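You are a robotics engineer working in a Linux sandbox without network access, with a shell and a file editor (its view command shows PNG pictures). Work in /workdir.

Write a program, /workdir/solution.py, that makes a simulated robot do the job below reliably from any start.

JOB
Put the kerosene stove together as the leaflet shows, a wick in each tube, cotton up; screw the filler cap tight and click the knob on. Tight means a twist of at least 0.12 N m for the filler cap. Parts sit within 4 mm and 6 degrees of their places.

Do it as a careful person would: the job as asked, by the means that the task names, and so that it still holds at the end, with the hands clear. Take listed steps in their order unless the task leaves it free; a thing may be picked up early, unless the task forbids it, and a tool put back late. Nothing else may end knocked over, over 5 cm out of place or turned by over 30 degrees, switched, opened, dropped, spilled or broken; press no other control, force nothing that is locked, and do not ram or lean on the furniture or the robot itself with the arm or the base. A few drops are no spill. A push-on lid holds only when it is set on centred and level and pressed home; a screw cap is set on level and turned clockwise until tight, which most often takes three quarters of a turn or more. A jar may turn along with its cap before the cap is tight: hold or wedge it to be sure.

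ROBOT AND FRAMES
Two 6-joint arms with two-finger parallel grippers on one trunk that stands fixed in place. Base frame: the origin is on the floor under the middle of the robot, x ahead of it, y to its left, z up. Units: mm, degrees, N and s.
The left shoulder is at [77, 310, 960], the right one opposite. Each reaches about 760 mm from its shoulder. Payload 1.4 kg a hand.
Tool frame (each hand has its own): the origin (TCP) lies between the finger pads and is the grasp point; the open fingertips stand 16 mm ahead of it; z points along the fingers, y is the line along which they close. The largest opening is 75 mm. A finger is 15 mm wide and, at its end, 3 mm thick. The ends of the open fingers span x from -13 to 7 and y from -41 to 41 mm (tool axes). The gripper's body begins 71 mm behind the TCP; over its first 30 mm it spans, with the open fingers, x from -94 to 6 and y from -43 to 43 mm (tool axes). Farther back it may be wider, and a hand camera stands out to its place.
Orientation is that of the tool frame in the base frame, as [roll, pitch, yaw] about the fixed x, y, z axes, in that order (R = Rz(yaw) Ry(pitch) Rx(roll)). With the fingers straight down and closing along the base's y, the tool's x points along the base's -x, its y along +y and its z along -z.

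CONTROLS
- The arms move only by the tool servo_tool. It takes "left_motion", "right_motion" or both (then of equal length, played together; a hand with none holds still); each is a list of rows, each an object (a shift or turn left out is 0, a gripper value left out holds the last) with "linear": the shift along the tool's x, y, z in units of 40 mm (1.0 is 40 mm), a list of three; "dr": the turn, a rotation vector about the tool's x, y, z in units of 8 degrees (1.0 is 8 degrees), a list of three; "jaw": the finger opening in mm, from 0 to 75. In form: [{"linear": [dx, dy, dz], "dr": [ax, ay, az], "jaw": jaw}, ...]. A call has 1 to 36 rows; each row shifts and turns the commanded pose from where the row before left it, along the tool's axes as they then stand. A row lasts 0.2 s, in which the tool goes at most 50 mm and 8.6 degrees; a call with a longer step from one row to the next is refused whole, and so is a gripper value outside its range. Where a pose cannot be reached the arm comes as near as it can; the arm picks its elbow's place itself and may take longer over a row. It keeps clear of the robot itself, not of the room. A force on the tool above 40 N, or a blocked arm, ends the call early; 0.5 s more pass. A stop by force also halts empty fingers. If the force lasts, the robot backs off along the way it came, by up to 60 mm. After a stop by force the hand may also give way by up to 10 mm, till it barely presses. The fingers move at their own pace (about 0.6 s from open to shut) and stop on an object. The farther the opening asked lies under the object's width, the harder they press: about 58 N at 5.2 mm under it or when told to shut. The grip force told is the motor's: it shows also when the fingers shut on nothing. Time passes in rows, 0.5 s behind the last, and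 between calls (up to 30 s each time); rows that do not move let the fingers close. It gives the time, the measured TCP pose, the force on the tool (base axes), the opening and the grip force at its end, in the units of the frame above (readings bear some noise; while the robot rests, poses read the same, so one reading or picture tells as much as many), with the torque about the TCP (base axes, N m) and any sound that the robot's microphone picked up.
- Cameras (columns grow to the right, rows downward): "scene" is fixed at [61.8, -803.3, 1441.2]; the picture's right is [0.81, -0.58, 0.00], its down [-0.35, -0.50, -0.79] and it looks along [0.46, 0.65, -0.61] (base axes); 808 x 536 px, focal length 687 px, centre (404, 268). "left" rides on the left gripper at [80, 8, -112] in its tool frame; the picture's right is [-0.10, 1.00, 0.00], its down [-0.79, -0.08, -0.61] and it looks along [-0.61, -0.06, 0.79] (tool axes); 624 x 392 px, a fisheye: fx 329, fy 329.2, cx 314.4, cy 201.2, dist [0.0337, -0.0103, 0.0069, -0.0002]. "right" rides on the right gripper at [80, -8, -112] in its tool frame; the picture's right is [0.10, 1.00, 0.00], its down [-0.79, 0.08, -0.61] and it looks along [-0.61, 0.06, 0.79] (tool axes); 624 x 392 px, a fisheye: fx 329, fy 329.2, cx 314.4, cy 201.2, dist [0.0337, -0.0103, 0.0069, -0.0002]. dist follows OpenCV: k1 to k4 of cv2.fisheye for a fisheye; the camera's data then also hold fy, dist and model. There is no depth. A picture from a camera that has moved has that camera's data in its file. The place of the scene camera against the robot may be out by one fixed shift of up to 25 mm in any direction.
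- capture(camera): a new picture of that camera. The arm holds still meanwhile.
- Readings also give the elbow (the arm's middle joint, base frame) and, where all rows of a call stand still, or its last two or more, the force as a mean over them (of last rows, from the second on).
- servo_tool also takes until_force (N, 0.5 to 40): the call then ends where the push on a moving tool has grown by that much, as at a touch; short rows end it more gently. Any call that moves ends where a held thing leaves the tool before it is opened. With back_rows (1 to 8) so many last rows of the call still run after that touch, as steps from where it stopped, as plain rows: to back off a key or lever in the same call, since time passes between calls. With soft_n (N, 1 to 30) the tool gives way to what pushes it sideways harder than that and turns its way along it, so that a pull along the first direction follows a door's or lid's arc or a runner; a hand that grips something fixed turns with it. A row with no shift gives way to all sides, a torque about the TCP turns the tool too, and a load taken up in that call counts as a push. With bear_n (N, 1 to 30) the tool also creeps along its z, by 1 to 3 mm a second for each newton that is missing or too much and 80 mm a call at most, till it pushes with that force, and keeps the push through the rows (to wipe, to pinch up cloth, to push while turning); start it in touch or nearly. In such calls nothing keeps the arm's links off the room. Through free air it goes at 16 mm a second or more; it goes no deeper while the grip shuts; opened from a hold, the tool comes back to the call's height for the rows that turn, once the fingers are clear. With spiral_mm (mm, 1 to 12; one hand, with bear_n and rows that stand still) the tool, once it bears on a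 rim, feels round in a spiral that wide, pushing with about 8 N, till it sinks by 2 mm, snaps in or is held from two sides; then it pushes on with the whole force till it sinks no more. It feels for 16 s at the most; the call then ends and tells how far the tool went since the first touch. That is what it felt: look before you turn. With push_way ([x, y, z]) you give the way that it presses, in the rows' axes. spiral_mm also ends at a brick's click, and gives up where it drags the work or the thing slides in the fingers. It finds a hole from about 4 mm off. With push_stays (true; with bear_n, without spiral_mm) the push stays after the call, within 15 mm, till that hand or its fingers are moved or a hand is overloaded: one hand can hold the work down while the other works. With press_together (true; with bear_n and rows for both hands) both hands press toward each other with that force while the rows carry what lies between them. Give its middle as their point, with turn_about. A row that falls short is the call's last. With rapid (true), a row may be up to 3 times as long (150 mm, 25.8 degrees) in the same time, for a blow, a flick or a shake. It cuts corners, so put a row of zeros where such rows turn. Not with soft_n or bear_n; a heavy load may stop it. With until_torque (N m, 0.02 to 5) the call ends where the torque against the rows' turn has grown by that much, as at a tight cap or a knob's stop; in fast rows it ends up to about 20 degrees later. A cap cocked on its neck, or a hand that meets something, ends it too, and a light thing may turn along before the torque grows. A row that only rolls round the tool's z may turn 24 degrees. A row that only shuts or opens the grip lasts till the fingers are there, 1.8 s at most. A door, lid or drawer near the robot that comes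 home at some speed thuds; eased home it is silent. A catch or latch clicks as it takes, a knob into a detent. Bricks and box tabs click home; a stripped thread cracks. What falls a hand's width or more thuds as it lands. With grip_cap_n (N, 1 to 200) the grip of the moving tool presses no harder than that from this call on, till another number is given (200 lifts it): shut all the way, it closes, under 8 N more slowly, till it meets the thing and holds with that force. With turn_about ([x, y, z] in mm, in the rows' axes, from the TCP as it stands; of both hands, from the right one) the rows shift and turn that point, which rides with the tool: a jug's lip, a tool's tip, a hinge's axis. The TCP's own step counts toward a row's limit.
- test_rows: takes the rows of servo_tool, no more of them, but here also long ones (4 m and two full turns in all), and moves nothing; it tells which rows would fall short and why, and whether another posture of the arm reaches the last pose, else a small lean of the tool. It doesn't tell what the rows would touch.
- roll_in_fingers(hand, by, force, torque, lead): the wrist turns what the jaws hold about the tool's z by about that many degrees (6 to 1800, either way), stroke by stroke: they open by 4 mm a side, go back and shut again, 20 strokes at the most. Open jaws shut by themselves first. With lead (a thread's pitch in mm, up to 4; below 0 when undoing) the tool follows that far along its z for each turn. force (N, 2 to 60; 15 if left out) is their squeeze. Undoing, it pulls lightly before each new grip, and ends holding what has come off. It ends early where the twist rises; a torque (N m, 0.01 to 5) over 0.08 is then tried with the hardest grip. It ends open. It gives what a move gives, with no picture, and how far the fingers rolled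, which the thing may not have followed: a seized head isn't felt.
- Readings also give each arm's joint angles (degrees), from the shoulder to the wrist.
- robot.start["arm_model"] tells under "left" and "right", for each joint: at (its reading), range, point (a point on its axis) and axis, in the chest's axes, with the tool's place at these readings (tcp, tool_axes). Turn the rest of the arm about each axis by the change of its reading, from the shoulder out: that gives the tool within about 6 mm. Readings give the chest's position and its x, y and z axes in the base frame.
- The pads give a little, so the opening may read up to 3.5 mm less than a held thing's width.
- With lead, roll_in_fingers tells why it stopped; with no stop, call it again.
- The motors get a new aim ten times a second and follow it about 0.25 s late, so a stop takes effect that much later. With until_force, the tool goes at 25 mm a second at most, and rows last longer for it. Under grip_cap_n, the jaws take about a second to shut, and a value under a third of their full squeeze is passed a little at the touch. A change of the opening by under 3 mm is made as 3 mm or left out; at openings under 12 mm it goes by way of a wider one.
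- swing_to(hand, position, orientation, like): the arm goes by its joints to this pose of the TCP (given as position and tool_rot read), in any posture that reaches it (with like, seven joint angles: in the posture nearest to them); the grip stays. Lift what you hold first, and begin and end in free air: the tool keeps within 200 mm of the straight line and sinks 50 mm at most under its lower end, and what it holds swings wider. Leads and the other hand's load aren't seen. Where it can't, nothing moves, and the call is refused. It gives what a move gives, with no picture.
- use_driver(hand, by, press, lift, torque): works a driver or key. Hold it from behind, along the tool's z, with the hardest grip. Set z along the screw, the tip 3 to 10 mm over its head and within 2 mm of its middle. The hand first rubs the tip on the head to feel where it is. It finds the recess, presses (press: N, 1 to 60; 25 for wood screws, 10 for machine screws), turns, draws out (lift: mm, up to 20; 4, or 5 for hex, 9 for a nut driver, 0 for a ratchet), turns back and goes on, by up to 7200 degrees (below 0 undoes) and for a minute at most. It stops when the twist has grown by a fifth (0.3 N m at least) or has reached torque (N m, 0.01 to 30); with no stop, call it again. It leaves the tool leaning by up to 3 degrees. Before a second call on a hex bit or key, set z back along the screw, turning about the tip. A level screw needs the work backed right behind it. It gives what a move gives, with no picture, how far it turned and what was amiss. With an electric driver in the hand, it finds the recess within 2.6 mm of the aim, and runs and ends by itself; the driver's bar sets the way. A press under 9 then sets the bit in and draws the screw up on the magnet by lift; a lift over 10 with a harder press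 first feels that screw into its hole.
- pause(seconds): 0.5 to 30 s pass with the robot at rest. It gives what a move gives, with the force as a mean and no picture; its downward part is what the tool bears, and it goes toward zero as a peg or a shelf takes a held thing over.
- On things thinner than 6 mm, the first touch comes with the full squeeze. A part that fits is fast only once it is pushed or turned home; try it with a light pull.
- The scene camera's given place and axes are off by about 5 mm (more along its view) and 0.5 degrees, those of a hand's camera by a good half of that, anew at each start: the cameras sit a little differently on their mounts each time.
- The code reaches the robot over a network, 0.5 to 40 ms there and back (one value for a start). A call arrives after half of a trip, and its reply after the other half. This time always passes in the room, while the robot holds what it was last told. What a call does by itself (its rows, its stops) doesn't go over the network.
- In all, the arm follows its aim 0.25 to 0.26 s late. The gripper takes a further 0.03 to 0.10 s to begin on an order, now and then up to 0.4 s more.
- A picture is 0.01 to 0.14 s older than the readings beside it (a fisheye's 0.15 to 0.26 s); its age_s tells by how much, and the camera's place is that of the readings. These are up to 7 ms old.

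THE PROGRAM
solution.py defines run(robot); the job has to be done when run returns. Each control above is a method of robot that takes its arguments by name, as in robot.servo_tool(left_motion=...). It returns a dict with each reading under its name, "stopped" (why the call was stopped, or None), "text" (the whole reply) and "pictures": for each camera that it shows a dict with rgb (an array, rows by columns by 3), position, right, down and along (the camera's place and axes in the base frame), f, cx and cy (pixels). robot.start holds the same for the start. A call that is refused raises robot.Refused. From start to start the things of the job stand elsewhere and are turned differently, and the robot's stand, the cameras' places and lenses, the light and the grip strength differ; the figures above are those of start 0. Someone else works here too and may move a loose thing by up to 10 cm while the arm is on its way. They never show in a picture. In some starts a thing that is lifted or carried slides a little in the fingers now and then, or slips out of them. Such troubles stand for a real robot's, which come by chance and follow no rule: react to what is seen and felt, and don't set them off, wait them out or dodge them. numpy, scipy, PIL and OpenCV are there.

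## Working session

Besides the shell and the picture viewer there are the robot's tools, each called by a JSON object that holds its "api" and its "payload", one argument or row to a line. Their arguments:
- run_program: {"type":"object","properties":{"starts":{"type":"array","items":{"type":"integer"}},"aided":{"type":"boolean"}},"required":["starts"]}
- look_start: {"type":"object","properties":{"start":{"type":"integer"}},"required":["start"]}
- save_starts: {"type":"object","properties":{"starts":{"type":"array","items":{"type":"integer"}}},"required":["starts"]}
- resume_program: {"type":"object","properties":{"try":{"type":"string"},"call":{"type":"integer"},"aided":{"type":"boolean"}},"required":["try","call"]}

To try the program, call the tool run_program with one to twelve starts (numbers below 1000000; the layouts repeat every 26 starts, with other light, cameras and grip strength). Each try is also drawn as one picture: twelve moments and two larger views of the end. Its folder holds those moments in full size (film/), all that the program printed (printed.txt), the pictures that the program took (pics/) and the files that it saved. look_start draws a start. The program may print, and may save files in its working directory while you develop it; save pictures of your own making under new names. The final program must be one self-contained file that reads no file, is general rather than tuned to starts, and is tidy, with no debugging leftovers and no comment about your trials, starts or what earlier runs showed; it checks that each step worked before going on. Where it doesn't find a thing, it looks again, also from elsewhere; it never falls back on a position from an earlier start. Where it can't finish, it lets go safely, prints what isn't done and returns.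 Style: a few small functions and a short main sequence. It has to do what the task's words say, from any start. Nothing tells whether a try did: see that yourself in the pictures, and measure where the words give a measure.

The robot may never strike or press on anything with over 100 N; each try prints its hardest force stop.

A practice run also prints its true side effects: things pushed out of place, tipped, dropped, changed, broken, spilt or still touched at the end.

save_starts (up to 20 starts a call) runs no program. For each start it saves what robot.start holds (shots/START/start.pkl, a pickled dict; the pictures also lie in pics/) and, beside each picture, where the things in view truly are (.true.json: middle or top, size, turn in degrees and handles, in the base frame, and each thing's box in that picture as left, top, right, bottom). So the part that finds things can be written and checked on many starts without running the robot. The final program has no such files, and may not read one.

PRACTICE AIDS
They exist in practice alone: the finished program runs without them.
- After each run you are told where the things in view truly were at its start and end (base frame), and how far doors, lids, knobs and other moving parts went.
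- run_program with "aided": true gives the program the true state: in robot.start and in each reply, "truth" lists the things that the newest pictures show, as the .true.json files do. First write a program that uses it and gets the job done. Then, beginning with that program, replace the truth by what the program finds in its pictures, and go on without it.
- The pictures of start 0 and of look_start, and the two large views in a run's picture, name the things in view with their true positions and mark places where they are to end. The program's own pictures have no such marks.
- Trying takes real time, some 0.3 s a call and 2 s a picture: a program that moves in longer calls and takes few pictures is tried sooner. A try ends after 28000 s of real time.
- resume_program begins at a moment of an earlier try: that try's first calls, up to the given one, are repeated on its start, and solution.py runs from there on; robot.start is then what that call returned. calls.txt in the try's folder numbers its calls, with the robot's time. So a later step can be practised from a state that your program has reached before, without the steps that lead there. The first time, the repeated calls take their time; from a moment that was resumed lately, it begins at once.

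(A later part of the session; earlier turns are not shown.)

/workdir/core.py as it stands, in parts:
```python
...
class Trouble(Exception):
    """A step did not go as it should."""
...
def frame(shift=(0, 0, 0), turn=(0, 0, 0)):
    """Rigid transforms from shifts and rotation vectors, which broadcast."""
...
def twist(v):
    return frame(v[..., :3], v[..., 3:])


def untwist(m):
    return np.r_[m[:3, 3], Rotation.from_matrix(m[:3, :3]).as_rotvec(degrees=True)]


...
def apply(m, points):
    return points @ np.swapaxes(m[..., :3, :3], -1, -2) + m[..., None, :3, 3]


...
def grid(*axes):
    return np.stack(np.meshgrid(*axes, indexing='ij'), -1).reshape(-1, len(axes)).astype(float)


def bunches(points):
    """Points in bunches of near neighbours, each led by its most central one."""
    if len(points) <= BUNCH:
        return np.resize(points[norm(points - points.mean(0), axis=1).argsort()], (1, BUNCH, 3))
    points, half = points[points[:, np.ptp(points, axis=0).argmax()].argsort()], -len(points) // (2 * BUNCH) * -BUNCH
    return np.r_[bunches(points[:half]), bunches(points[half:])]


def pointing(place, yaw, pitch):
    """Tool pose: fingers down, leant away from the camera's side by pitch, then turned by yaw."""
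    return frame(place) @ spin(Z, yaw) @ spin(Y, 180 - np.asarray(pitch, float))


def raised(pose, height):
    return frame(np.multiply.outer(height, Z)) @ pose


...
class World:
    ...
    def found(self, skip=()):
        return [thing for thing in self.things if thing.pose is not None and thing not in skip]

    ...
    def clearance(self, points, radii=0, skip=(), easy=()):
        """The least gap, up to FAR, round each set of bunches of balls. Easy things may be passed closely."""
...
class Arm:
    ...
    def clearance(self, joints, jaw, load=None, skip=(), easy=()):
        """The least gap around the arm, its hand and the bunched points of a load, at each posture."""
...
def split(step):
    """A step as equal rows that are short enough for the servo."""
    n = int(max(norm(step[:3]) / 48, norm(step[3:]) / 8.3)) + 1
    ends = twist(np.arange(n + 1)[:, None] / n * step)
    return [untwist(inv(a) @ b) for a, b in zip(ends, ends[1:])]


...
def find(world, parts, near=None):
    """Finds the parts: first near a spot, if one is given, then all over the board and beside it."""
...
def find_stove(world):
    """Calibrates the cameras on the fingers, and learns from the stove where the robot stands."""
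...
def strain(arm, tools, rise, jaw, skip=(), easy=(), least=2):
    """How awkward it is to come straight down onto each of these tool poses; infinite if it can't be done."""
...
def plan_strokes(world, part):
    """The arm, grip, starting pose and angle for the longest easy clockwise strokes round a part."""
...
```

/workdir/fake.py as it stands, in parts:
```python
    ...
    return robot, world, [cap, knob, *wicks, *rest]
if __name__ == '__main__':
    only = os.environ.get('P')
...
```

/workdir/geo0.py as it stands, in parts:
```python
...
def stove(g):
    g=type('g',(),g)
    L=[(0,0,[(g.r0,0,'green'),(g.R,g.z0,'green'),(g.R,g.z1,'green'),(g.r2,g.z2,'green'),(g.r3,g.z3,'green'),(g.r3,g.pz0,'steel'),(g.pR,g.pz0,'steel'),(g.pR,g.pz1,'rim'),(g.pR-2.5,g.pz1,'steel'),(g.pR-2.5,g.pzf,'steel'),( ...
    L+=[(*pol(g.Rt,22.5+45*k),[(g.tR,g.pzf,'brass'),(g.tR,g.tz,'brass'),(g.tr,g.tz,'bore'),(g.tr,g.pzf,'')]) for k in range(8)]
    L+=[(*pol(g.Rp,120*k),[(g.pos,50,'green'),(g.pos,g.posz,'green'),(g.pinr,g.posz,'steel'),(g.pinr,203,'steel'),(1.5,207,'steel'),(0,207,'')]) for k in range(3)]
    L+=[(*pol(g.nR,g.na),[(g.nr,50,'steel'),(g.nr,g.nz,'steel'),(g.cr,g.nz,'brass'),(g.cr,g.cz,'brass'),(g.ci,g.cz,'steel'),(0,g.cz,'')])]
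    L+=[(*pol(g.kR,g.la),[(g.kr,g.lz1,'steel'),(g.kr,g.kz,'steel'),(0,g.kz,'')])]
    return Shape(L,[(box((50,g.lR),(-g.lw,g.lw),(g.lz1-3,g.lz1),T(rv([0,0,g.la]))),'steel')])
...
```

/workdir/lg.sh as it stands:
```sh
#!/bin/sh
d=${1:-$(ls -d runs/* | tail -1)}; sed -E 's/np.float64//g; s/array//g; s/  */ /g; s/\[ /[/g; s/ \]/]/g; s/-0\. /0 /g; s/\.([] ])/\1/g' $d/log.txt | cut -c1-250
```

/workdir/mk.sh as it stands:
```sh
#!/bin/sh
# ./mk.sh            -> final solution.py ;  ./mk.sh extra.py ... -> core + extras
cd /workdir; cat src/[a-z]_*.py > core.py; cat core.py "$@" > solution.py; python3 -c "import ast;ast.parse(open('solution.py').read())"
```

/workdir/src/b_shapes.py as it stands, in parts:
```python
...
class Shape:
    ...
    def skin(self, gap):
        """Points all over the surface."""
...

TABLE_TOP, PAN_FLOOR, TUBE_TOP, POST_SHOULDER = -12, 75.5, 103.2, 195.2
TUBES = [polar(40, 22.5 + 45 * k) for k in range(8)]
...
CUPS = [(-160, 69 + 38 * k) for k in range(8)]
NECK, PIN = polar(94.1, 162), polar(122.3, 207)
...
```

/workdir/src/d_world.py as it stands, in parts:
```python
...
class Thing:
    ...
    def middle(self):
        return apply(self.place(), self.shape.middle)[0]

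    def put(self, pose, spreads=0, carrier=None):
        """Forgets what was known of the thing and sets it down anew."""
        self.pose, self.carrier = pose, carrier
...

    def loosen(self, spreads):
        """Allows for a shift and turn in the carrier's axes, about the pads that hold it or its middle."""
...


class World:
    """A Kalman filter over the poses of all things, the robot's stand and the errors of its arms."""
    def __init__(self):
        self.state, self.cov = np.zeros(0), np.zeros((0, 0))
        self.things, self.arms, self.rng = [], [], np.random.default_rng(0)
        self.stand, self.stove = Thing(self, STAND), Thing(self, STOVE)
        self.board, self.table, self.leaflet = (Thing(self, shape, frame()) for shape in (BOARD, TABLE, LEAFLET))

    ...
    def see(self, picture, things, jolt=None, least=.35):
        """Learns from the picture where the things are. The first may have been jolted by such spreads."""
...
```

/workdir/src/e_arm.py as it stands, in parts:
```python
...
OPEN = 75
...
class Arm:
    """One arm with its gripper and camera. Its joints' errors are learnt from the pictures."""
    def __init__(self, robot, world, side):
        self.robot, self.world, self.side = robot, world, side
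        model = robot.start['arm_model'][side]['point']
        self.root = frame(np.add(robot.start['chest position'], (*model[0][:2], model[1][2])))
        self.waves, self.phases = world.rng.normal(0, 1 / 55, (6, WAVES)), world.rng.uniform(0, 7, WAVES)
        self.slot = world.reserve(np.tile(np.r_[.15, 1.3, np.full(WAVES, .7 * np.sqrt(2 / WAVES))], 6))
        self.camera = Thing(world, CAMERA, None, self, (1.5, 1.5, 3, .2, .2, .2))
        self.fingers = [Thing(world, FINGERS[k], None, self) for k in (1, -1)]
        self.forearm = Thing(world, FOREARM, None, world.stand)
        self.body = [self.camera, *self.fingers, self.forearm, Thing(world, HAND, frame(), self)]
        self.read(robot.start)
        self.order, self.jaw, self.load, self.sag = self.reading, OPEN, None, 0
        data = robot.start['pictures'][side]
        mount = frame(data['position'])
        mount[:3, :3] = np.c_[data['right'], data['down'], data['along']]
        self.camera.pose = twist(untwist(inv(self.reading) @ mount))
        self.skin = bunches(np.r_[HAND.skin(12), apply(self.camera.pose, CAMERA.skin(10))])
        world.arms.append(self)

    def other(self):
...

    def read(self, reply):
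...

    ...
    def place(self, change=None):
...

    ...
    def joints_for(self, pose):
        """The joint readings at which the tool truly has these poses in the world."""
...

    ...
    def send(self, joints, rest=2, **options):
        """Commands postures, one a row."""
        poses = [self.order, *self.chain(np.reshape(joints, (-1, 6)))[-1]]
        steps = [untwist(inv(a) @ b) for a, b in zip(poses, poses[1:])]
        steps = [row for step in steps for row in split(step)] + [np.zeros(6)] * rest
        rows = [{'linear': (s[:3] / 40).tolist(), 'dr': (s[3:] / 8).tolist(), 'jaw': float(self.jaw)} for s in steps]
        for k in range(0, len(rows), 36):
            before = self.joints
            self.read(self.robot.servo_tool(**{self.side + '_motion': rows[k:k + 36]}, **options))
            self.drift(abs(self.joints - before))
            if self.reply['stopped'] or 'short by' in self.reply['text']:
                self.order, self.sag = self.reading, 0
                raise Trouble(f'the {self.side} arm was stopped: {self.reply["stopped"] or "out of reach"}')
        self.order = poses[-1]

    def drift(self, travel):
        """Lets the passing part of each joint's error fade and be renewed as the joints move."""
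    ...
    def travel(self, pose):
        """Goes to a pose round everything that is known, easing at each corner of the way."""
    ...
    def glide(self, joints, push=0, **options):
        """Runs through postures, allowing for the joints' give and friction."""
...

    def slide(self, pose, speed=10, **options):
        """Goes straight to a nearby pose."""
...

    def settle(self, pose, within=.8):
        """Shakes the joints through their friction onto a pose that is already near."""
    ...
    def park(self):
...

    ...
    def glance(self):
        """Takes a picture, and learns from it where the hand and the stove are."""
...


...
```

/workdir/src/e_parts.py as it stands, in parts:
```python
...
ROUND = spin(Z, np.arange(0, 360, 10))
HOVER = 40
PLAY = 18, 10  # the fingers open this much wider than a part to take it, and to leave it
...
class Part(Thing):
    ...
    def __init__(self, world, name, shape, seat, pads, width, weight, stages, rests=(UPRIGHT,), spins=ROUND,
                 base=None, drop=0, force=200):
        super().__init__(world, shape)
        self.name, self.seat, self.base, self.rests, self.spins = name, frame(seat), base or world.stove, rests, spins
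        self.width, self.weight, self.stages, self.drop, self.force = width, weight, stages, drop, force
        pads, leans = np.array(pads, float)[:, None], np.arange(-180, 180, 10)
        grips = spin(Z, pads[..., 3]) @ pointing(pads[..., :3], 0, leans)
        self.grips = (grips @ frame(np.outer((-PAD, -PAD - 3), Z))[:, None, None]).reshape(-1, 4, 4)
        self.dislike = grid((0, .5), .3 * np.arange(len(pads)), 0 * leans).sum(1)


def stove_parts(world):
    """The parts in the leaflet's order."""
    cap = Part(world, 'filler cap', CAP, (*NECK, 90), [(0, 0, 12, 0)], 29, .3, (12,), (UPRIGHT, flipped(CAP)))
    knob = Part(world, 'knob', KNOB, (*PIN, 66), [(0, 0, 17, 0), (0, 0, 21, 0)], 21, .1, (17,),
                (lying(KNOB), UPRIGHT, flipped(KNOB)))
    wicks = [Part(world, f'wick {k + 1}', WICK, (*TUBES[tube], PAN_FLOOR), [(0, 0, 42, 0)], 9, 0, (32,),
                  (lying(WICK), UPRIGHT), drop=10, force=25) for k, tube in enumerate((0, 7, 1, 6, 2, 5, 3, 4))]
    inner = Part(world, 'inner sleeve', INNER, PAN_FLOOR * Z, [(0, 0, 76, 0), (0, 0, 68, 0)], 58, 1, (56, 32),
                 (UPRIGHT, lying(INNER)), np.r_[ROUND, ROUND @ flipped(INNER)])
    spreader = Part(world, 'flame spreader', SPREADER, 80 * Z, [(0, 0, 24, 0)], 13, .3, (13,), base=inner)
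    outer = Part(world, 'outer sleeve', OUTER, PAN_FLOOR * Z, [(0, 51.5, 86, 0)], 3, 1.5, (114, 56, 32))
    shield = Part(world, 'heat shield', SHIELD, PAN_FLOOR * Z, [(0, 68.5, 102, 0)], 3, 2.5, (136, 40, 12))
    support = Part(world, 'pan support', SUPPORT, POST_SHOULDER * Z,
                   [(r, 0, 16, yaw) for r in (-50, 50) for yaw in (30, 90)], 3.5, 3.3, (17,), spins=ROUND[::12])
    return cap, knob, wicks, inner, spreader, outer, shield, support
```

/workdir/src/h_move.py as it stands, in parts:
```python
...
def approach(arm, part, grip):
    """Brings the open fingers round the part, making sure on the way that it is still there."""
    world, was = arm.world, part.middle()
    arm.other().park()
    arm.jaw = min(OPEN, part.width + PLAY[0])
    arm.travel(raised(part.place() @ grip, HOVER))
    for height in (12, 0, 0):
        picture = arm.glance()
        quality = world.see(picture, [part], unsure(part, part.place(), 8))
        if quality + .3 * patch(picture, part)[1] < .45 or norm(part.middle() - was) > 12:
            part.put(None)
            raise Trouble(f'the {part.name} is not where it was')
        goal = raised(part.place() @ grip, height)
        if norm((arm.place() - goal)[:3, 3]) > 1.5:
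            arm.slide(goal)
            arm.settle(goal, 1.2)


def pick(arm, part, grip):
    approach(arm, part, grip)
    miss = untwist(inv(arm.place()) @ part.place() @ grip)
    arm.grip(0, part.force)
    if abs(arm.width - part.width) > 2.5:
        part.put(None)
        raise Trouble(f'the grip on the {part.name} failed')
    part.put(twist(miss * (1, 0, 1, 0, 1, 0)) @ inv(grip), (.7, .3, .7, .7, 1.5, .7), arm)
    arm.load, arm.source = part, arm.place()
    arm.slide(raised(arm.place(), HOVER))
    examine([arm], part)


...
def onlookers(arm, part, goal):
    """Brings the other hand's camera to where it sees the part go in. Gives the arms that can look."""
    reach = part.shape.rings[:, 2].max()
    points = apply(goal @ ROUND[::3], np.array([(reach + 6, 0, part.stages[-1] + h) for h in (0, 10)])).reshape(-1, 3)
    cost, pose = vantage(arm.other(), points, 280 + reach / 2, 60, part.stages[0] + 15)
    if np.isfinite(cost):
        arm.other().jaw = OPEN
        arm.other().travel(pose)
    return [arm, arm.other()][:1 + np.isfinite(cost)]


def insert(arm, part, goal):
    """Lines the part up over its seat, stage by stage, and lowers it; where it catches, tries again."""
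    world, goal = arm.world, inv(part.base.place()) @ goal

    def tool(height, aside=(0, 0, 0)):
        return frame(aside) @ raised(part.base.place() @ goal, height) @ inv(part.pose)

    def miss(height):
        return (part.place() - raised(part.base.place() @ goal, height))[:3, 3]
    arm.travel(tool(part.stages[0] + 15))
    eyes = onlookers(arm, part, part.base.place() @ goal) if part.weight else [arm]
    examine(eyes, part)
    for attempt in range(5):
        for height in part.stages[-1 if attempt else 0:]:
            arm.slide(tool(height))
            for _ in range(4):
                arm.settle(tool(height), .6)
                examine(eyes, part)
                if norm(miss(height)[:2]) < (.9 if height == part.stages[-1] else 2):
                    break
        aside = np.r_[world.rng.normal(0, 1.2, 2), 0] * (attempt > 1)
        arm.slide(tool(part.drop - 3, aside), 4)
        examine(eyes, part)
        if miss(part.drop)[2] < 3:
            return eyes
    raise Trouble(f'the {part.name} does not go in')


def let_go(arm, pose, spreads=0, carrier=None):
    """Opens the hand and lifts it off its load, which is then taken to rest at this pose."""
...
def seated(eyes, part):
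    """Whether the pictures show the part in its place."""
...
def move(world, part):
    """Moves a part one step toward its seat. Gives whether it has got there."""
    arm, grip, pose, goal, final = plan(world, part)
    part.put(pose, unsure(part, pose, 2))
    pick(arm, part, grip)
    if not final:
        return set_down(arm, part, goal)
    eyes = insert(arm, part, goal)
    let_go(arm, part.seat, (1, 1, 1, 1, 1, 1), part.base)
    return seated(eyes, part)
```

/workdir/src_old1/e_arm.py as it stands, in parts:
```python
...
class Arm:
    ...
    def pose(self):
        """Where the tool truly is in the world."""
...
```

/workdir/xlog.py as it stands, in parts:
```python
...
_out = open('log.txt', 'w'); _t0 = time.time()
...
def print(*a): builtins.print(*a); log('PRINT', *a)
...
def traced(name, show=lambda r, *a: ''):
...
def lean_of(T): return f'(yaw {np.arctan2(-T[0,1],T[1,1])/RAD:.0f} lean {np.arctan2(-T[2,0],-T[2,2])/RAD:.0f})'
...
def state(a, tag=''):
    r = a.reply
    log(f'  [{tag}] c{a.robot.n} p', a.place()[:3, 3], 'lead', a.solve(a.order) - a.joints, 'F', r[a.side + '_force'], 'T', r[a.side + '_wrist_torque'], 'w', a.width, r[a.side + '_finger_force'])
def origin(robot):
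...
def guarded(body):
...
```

```bash
cd /workdir && ./lg.sh | tail -n +4 | grep -v "filler cap 0"
```

```text
 p2 c4 r finger 0.52 d [0 0 0 0 0 0] at [-167.95 -167.59 360.49] 
< find_stove 10.7s [586.91 -126.95 751.3]
> plan c7 filler cap
< plan 1.1s right pick(yaw 21 lean 20) place(yaw -20 lean 20) pad [-1.03 0 14.82] final True [-88.8 28.75 90]
> pick c7 filler cap right
< pick 18.0s width 28.8 force 58.4
> insert c20 filler cap right
< insert 25.2s eyes 2 at [-0.42 0.2 0.88 0.3 -0.7 0.36]
> seated c33 filler cap
< seated 3.0s True [0.07 0.06 0.83 -0.22 -1.2 0]
right (yaw 80 lean 40) 120 [-4.5 0 17.36]
 120 force 20 15.8 Tz [0.02, 0.07, 0.04] stove [-0.18 -1.11 0 0 0 0.06] [149.0]
 240 force 20 16.5 Tz [0.04, 0.05, 0.05] stove [-0.08 -1.15 0 0 0 0.01] [29.0]
 360 force 20 16.2 Tz [0.07, 0.06, 0.06] stove [-0.07 -1.22 0 0 0 0] [-91.0]
 480 force 20 16.6 Tz [0.05, 0.05, 0.06] stove [0.03 -1.24 0 0 0 -0.04] [150.0]
 600 force 20 17.5 Tz [0.06, 0.11, 0.02] stove [0.12 -1.34 0 0 0 -0.08] [30.0]
 720 force 20 16.4 Tz [0.08, 0.04, 0.03] stove [0.1 -1.36 0 0 0 -0.09] [-90.0]
 840 force 20 16.5 Tz [0.04, 0.07, -0.03] stove [0.2 -1.42 0 0 0 -0.12] [150.0]
 960 force 20 16.5 Tz [0.06, 0.05, 0.0] stove [0.12 -1.46 0 0 0 -0.1] [31.0]
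 1080 force 20 17.2 Tz [0.05, 0.04, 0.21] stove [0 -1.44 0 0 0 -0.08] [-88.0]
 1104 force 20 16.3 Tz [0.17, 0.24, 0.22, 0.18, 0.17, 0.09] stove [-0.31 -1.23 0 0 0 0.04] [-92.0]
 1128 force 20 17.1 Tz [0.06, 0.21, 0.25, 0.17, 0.19, 0.14] stove [-0.4 -1.2 0 0 0 0.07] [-92.0]
 1152 force 32 27.3 Tz [0.17, 0.26, 0.58, 0.58, 0.27, 0.22] stove [-0.37 -1.22 0 0 0 0.06] [-92.0]
 p33 c166 right stove 0.39 0.71 [-0.3 1.08 0.34 -0.19 -0.09 -0.12] [-4.49 -8.73 0 0 0 -7.68]
 1176 force 200 58.3 Tz [0.26, 0.42, 0.52, 0.61, 0.54, 0.58] stove [-4.49 -8.73 0 0 0 -7.68] [-100.0]
END 405s cpu 29s calls 169 pics 33
```

```bash
cd /workdir
python3 - <<'EOF'
s=open('src/e_parts.py').read()
s=s.replace('''        self.dislike = grid((0, .5), .3 * np.arange(len(pads)), 0 * leans).sum(1)
''','''        self.dislike, self.last = grid((0, .5), .3 * np.arange(len(pads)), 0 * leans).sum(1), None

    def lose(self):
        self.last = self.middle()
        self.put(None)

    def fits(self, opening):
        return max(self.width / 2, self.width - 3) < opening < self.width + 4
''')
s=s.replace("(*PIN, 66), [(0, 0, 17, 0), (0, 0, 21, 0)], 21, .1, (17,)","(*PIN, 68), [(0, 0, 17, 0), (0, 0, 21, 0)], 21.5, .1, (17,)")
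s=s.replace("(0, 51.5, 86, 0)], 3,","(0, 51.5, 86, 0)], 2.7,").replace("(0, 68.5, 102, 0)], 3,","(0, 68.5, 102, 0)], 3.5,")
open('src/e_parts.py','w').write(s)
s=open('src/e_arm.py').read()
s=s.replace('''        self.order, self.jaw, self.load, self.sag = self.reading, OPEN, None, 0
''','''        self.order, self.jaw, self.load, self.source, self.sag = self.reading, OPEN, None, None, 0
''')
s=s.replace('''            self.drift(abs(self.joints - before))
''','''            self.drift(abs(self.joints - before))
            self.world.clicked |= any(sound in self.reply['text'] for sound in ('snap', 'click'))
''')
open('src/e_arm.py','w').write(s)
s=open('src/d_world.py').read()
s=s.replace("self.things, self.arms, self.rng = [], [], np.random.default_rng(0)","self.things, self.arms, self.clicked, self.rng = [], [], False, np.random.default_rng(0)")
open('src/d_world.py','w').write(s)
s=open('src/h_move.py').read()
s=s.replace('''            part.put(None)
''','''            part.lose()
''').replace('''    if abs(arm.width - part.width) > 2.5:
        part.put(None)
''','''    if not part.fits(arm.width):
        part.lose()
''')
s=s.replace('''    points = apply(goal @ ROUND[::3], np.array([(reach + 6, 0, part.stages[-1] + h) for h in (0, 10)])).reshape(-1, 3)
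''','''    rings = np.array([part.place(), raised(goal, part.stages[-1])])[:, None] @ ROUND[::3]
    points = apply(rings, np.array([(reach + 2, 0, 0), (reach + 2, 0, 12)])).reshape(-1, 3)
''')
s=s.replace('''            return eyes
    raise Trouble''','''            return eyes
    arm.slide(tool(part.stages[0] + 15))
    raise Trouble''')
s=s.replace('''    let_go(arm, part.seat, (1, 1, 1, 1, 1, 1), part.base)
    return seated(eyes, part)
''','''    let_go(arm, part.seat, 1, part.base)
    if not seated(eyes, part):
        part.put(part.place(), 2)
        raise Trouble(f'the {part.name} is not in its place')
''').replace('''    """Moves a part one step toward its seat. Gives whether it has got there."""''','''    """Moves a part one step toward its seat."""''')
s+='''def recover(arm):
    """Puts back what the hand still holds, opens it and lifts it clear."""
    part = arm.load
    if part and part.fits(arm.width):
        arm.travel(raised(arm.source, HOVER))
        depth = apply(arm.source @ part.pose, part.shape.skin(4))[:, 2].min() - part.floor
        arm.slide(raised(arm.source, -depth), 5)
    if part:
        part.lose()
    arm.load = None
    arm.grip(min(OPEN, arm.width + PLAY[1]))
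    arm.park()


'''
s=s.replace('''    part.put(twist(miss * (1, 0, 1, 0, 1, 0)) @ inv(grip), (.7, .3, .7, .7, 1.5, .7), arm)
    arm.load, arm.source = part, arm.place()
''','''    arm.load, arm.source, part.floor = part, arm.place(), apply(part.place(), part.shape.skin(4))[:, 2].min()
    part.put(twist(miss * (1, 0, 1, 0, 1, 0)) @ inv(grip), (.7, .3, .7, .7, 1.5, .7), arm)
''')
open('src/h_move.py','w').write(s)
EOF
cat > src/i_main.py <<'EOF'
# ---------------------------------------------------------------- the job

def tighten(world, cap):
    """Runs the cap down in a grip that slips before the stove turns, then pulls it tight in a hard one."""
    arm, grip, angle = plan_strokes(world, cap)
    approach(arm, cap, grip)
    yaw, snug = untwist(inv(world.stove.place()) @ cap.place())[5], False

    def tool(turned):
        return world.stove.place() @ frame((*NECK, height), np.multiply.outer(yaw - turned, Z)) @ grip
    for _ in range(1800 // angle):
        height = np.clip(cap.place()[2, 3] - .5, NECK_SHOULDER, cap.seat[2, 3])
        force, step, stroke, limit = (200, 4, min(angle, 32), .35) if snug else (22, 40, angle, .15)
        arm.settle(tool(0), 1)
        arm.grip(0, force)
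        for turned in np.array_split(np.linspace(0, stroke, stroke // min(step, 6) + 1)[1:], -(-stroke // step)):
            arm.glide(arm.joints_for(tool(turned)), push=2)
            resists = arm.reply[arm.side + '_wrist_torque'][2] > limit
            if resists:
                break
        arm.grip(cap.width + PLAY[1])
        cap.loosen((.3, .3, 1, .3, .3, 0))
        world.see(arm.glance(), [cap])
        if snug and resists:
            break
        snug = resists
        arm.glide(arm.joints_for(tool(np.linspace(turned[-1], 0, stroke // 7 + 2))))
    arm.slide(raised(arm.place(), HOVER))
    cap.put(inv(world.stove.place()) @ cap.place(), 1, world.stove)
    if not (snug and resists and cap.pose[2, 3] < NECK_SHOULDER + 3):
        raise Trouble('the filler cap is not tight')


def press(world, knob):
    """Pushes the knob down with the shut fingertips, harder and harder, until it snaps on."""
    leans = np.arange(10, 41, 5)
    tips = ROUND[:, None] @ pointing(knob.shape.rings[-1, 3] * Z, 0, leans) @ frame((-6, 0, -16))
    costs = np.array([strain(arm, knob.place() @ tips.reshape(-1, 4, 4), HOVER, 40, [*arm.other().body, knob])
                      for arm in world.arms]).reshape(2, -1, len(leans)) + ((leans - 10) / 10) ** 2
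    k, *best = np.unravel_index(costs.argmin(), costs.shape)
    arm, tip = world.arms[k], knob.seat @ tips[tuple(best)]
    arm.other().park()
    arm.jaw = 40
    arm.travel(raised(world.stove.place() @ tip, HOVER))
    arm.glance()
    arm.slide(raised(world.stove.place() @ tip, 10))
    arm.glance()
    arm.grip(0)
    arm.settle(raised(world.stove.place() @ tip, 10))
    arm.slide(world.stove.place() @ tip, 3)
    force = 0
    while not world.clicked and force < 40:
        force += 4
        arm.glide(arm.joints_for(world.stove.place() @ [tip] * 1), push=force)
    arm.glide(np.array([arm.joints] * 4), push=np.linspace(force, 0, 5)[1:])
    arm.slide(raised(arm.place(), HOVER))
    arm.grip(40)
    if not (seated([arm], knob) and world.clicked):
        raise Trouble('the knob has not clicked on')


def install(world, part, finish=None):
    """Brings a part to its seat and finishes it there; after trouble, starts over from where it is."""
    for _ in range(6):
        try:
            for _ in range(4):
                if part.pose is None:
                    find(world, [part], part.last)
                if part.carrier is not part.base:
                    move(world, part)
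            if part.carrier is part.base:
                return finish and finish(world, part)
        except Trouble as trouble:
            print(f'{trouble}; trying again')
            for arm in world.arms:
                recover(arm)
    raise Trouble(f'gave up on the {part.name}')


def run(robot):
    world = World()
    world.stand.put(frame((-450, 0, -752)))
    arms = [Arm(robot, world, side) for side in ('left', 'right')]
    cap, knob, wicks, inner, spreader, outer, shield, support = stove_parts(world)
    to_do = [cap, knob, *wicks, inner, spreader, outer, shield, support]
    try:
        find_stove(world)
        for wick, cup in zip(wicks, CUPS):
            wick.put(frame((*cup, 0)), .3)
        find(world, [shield, support, cap, knob, outer, inner, spreader])
        while to_do:
            install(world, to_do[0], {cap: tighten, knob: press}.get(to_do[0]))
            to_do.pop(0)
    except (Trouble, robot.Refused) as trouble:
        print(f'{trouble}. Not done: ' + ', '.join(part.name for part in to_do))
    for arm in arms:
        recover(arm)
EOF
sed -i 's/^TABLE_TOP, PAN_FLOOR, TUBE_TOP, POST_SHOULDER = -12, 75.5, 103.2, 195.2/TABLE_TOP, PAN_FLOOR, NECK_SHOULDER, TUBE_TOP, POST_SHOULDER = -12, 75.5, 84.2, 103.2, 195.2/' src/b_shapes.py
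cat > xrun.py <<'EOF'
traced('tighten', lambda r, w, c: f'{c.pose[:3, 3]} {untwist(w.stove.place())}'); traced('press', lambda *a: 'ok'); traced('recover')
_glide = Arm.glide
def glide_(a, joints, push=0, **k):
    _glide(a, joints, push, **k)
    if np.any(push): _out.write(f' [{a.reply[a.side + "_wrist_torque"][2]}]' if np.all(np.equal(push, 2)) else f' F{a.reply[a.side + "_force"][2]}z{a.place()[2, 3]:.0f}')
Arm.glide = glide_
run = guarded(run)
EOF
python3 - <<'EOF'
s=open('/workdir/fake.py').read()
s=s.replace('''                for _ in range(4):
                    if core.move(world, part) is not None: break
                if hasattr(core, 'tighten') and part is parts[0]: pass
''','''                for _ in range(4):
                    if part.carrier is not part.base: core.move(world, part)
                if part is parts[0]: a, g, ang = plan_strokes(world, part); print(f' turn:{a.side[0]}{lean_of(part.place() @ g)}{ang}', end=''); robot.r.update(left_wrist_torque=[0, 0, 1], right_wrist_torque=[0, 0, 1]); part.put(frame((*NECK, 84))); core.tighten(world, part)
                if part is parts[1]: world.clicked = True; robot.want = 0; core.press(world, part)
''')
open('/workdir/fake.py','w').write(s)
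EOF
./mk.sh dev.py xlog.py xrun.py; export OMP_NUM_THREADS=1; (python3 fake.py 0 3 9 12 > v/f0.txt 2>&1 &) ; python3 fake.py 24 25 16 7 > v/f1.txt 2>&1; sleep 5; cat v/f0.txt v/f1.txt
```

```text
/workdir/core.py:1010: RuntimeWarning: invalid value encountered in arcsin
  lean, roll = np.arctan2(-tools[..., 2, 0], -tools[..., 2, 2]) / RAD, np.arcsin(tools[..., 2, 1]) / RAD
0: filler:r(21,20)(-20,20) turn:r(80,40)120 ##knob: no grip for the knob ##wick 4: no clear way for the right arm ##wick 5: no clear way for the right arm inner:r(-8,40)(20,40) flame:l(-49,80)(-20,80) outer:r(-57,40)(40,40) heat:r(14,50)(40,50) pan:r(30,40)(30,40) | 93s 156 calls
3: filler:l(-53,20)(-40,20) turn:r(90,40)120 knob:r(70,80)(97,-10)*[17s] knob:r(-83,-30)(70,60) ##wick 2: no clear way for the right arm inner:r(-17,30)(30,30) flame:r(9,0)(10,0)*[4s] flame:r(-40,80)(-0,80) outer:r(-45,40)(50,40) heat:r(20,42)(50,50) pan:l(-47,30)(-30,30) | 106s 211 calls
9: filler:r(33,10)(-20,10) turn:r(80,40)120 knob:r(5,9)(97,10)*[15s] knob:r(-83,-30)(60,60) ##wick 5: no clear way for the right arm ##inner sleeve: no grip for the inner sleeve flame:r(-0,20)(20,20) outer:r(-48,30)(40,30) heat:r(5,40)(50,40) pan:l(-57,50)(-30,50) ##pan support: no clear way for the left arm | 129s 178 calls
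12: filler:l(-18,4)(-130,-20) ##filler cap: no clear way for the right arm knob:r(112,9)(70,10)*[6s] knob:r(-110,-20)(90,70) inner:r(-13,20)(40,20) flame:l(-68,-10)(80,-10) outer:l(-50,30)(-30,30) heat:r(3,40)(60,40) pan:l(12,20)(-30,20) | 103s 194 calls
/workdir/core.py:1010: RuntimeWarning: invalid value encountered in arcsin
  lean, roll = np.arctan2(-tools[..., 2, 0], -tools[..., 2, 2]) / RAD, np.arcsin(tools[..., 2, 1]) / RAD
24: filler:r(-0,-1)(140,-30) turn:r(90,40)120 knob:r(6,0)(11,0)*[12s] knob:r(41,60)(134,-30)*[12s] knob:r(-46,-10)(-20,80) ##knob: no clear way for the right arm ##wick 1: no clear way for the right arm ##wick 2: no clear way for the right arm ##wick 3: no clear way for the right arm ##wick 4: no clear way for the right arm ##wick 5: no clear way for the right arm ##wick 6: no clear way for the right arm ##wick 7: no clear way for the right arm inner:r(6,50)(-106,-40)*[4s] inner:r(14,20)(30,20) flame:r(41,20)(30,20) outer:r(-42,30)(40,30) heat:r(11,30)(50,30) pan:l(31,30)(-30,30) | 151s 141 calls
25: filler:r(29,0)(-20,0) turn:r(90,40)120 ##knob: no grip for the knob ##wick 4: no clear way for the right arm ##wick 6: no clear way for the right arm ##inner sleeve: no grip for the inner sleeve flame:r(-0,10)(20,10) outer:r(-67,30)(30,30) heat:r(-15,30)(50,30) pan:r(1,20)(30,20) | 135s 138 calls
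16: filler:r(171,13)(60,40) turn:r(90,40)120 knob:l(44,31)(-52,30)*[15s] knob:r(128,40)(-80,-50) ##wick 3: no clear way for the right arm inner:r(-25,30)(30,30) flame:r(20,20)(30,20) ##flame spreader: no clear way for the right arm outer:r(-38,30)(50,30) heat:r(10,31)(50,40) pan:l(-33,30)(-30,30) | 107s 183 calls
7: filler:l(-2,10)(-40,10) turn:r(90,40)120 ##filler cap: no clear way for the left arm knob:r(-23,61)(-90,-30)*[15s] ##knob: no clear way for the left arm inner:r(48,30)(30,30) flame:r(30,10)(2,10)*[3s] flame:l(-8,80)(-20,80) outer:r(-14,40)(50,40) heat:r(10,40)(60,40) pan:l(-42,30)(-30,30) | 92s 178 calls
```

```bash
cd /workdir && sed -i 's/np.arcsin(tools\[..., 2, 1\]) \/ RAD/tools[..., 2, 1] \/ RAD/' src/g_plan.py && sed -i 's/\[(0, 0, 24, 0)\], 13,/[(0, 0, 26, 0)], 12.6,/' src/e_parts.py && ./mk.sh && cat > t22.py <<'EOF'
from fake import *
def nm(t): return getattr(t, 'name', None) or [k for k, v in vars(core).items() if v is t.shape or (isinstance(v, dict) and any(x is t.shape for x in v.values()))][0]
def who(arm, q, jaw, load):
    w = arm.world; all_ = w.found()
    g = {nm(t): arm.clearance(q[None], jaw, load, [o for o in all_ if o is not t])[0] for t in all_}
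    return {k: round(float(v), 1) for k, v in g.items() if v < 20}
_route = core.Arm.route
def route(a, goal, *r):
    try: return _route(a, goal, *r)
    except Trouble:
        load = a.load and bunches(apply(a.load.pose, a.load.shape.skin(8)))
        print('\n  ROUTE', a.side, 'load', a.load and a.load.name, 'jaw', a.jaw, a.joints, who(a, a.joints, a.jaw, load), '->', goal, who(a, goal, a.jaw, load)); raise
core.Arm.route = route
if __name__ == '__main__': exec(open('fake.py').read().split("if __name__ == '__main__':")[1].replace('\n    ', '\n'))
EOF
export OMP_NUM_THREADS=1; (P=wick,flame python3 t22.py 0 16 > v/f0.txt 2>&1 &) ; P=filler,pan python3 t22.py 12 7 9 > v/f1.txt 2>&1; sleep 25; cat v/f0.txt v/f1.txt
```

```text
0: flame:r(31,30)(20,30) | 60s 96 calls
12: filler:l(-18,4)(-130,-20)
  ROUTE right load None jaw 75 [-35. -15.   5.  82.   0.  -0.] {} -> [ 90.1   2.2  25.7  48.  -47.5  71.3] {}
 ##filler cap: no clear way for the right arm pan:l(12,20)(-30,20) | 16s 20 calls
7: filler:l(-2,10)(-40,10) turn:r(90,40)120
  ROUTE left load None jaw 39 [-38.   56.3 -51.4  75.1  -0.3   2. ] {'STOVE': 16.8} -> [ 35. -15.   5.  82.   0.  -0.] {}
 ##filler cap: no clear way for the left arm pan:l(-42,30)(-30,30) | 11s 27 calls
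9: filler:r(33,10)(-20,10) turn:r(80,40)120 pan:l(-57,50)(-30,50) | 8s 39 calls
```

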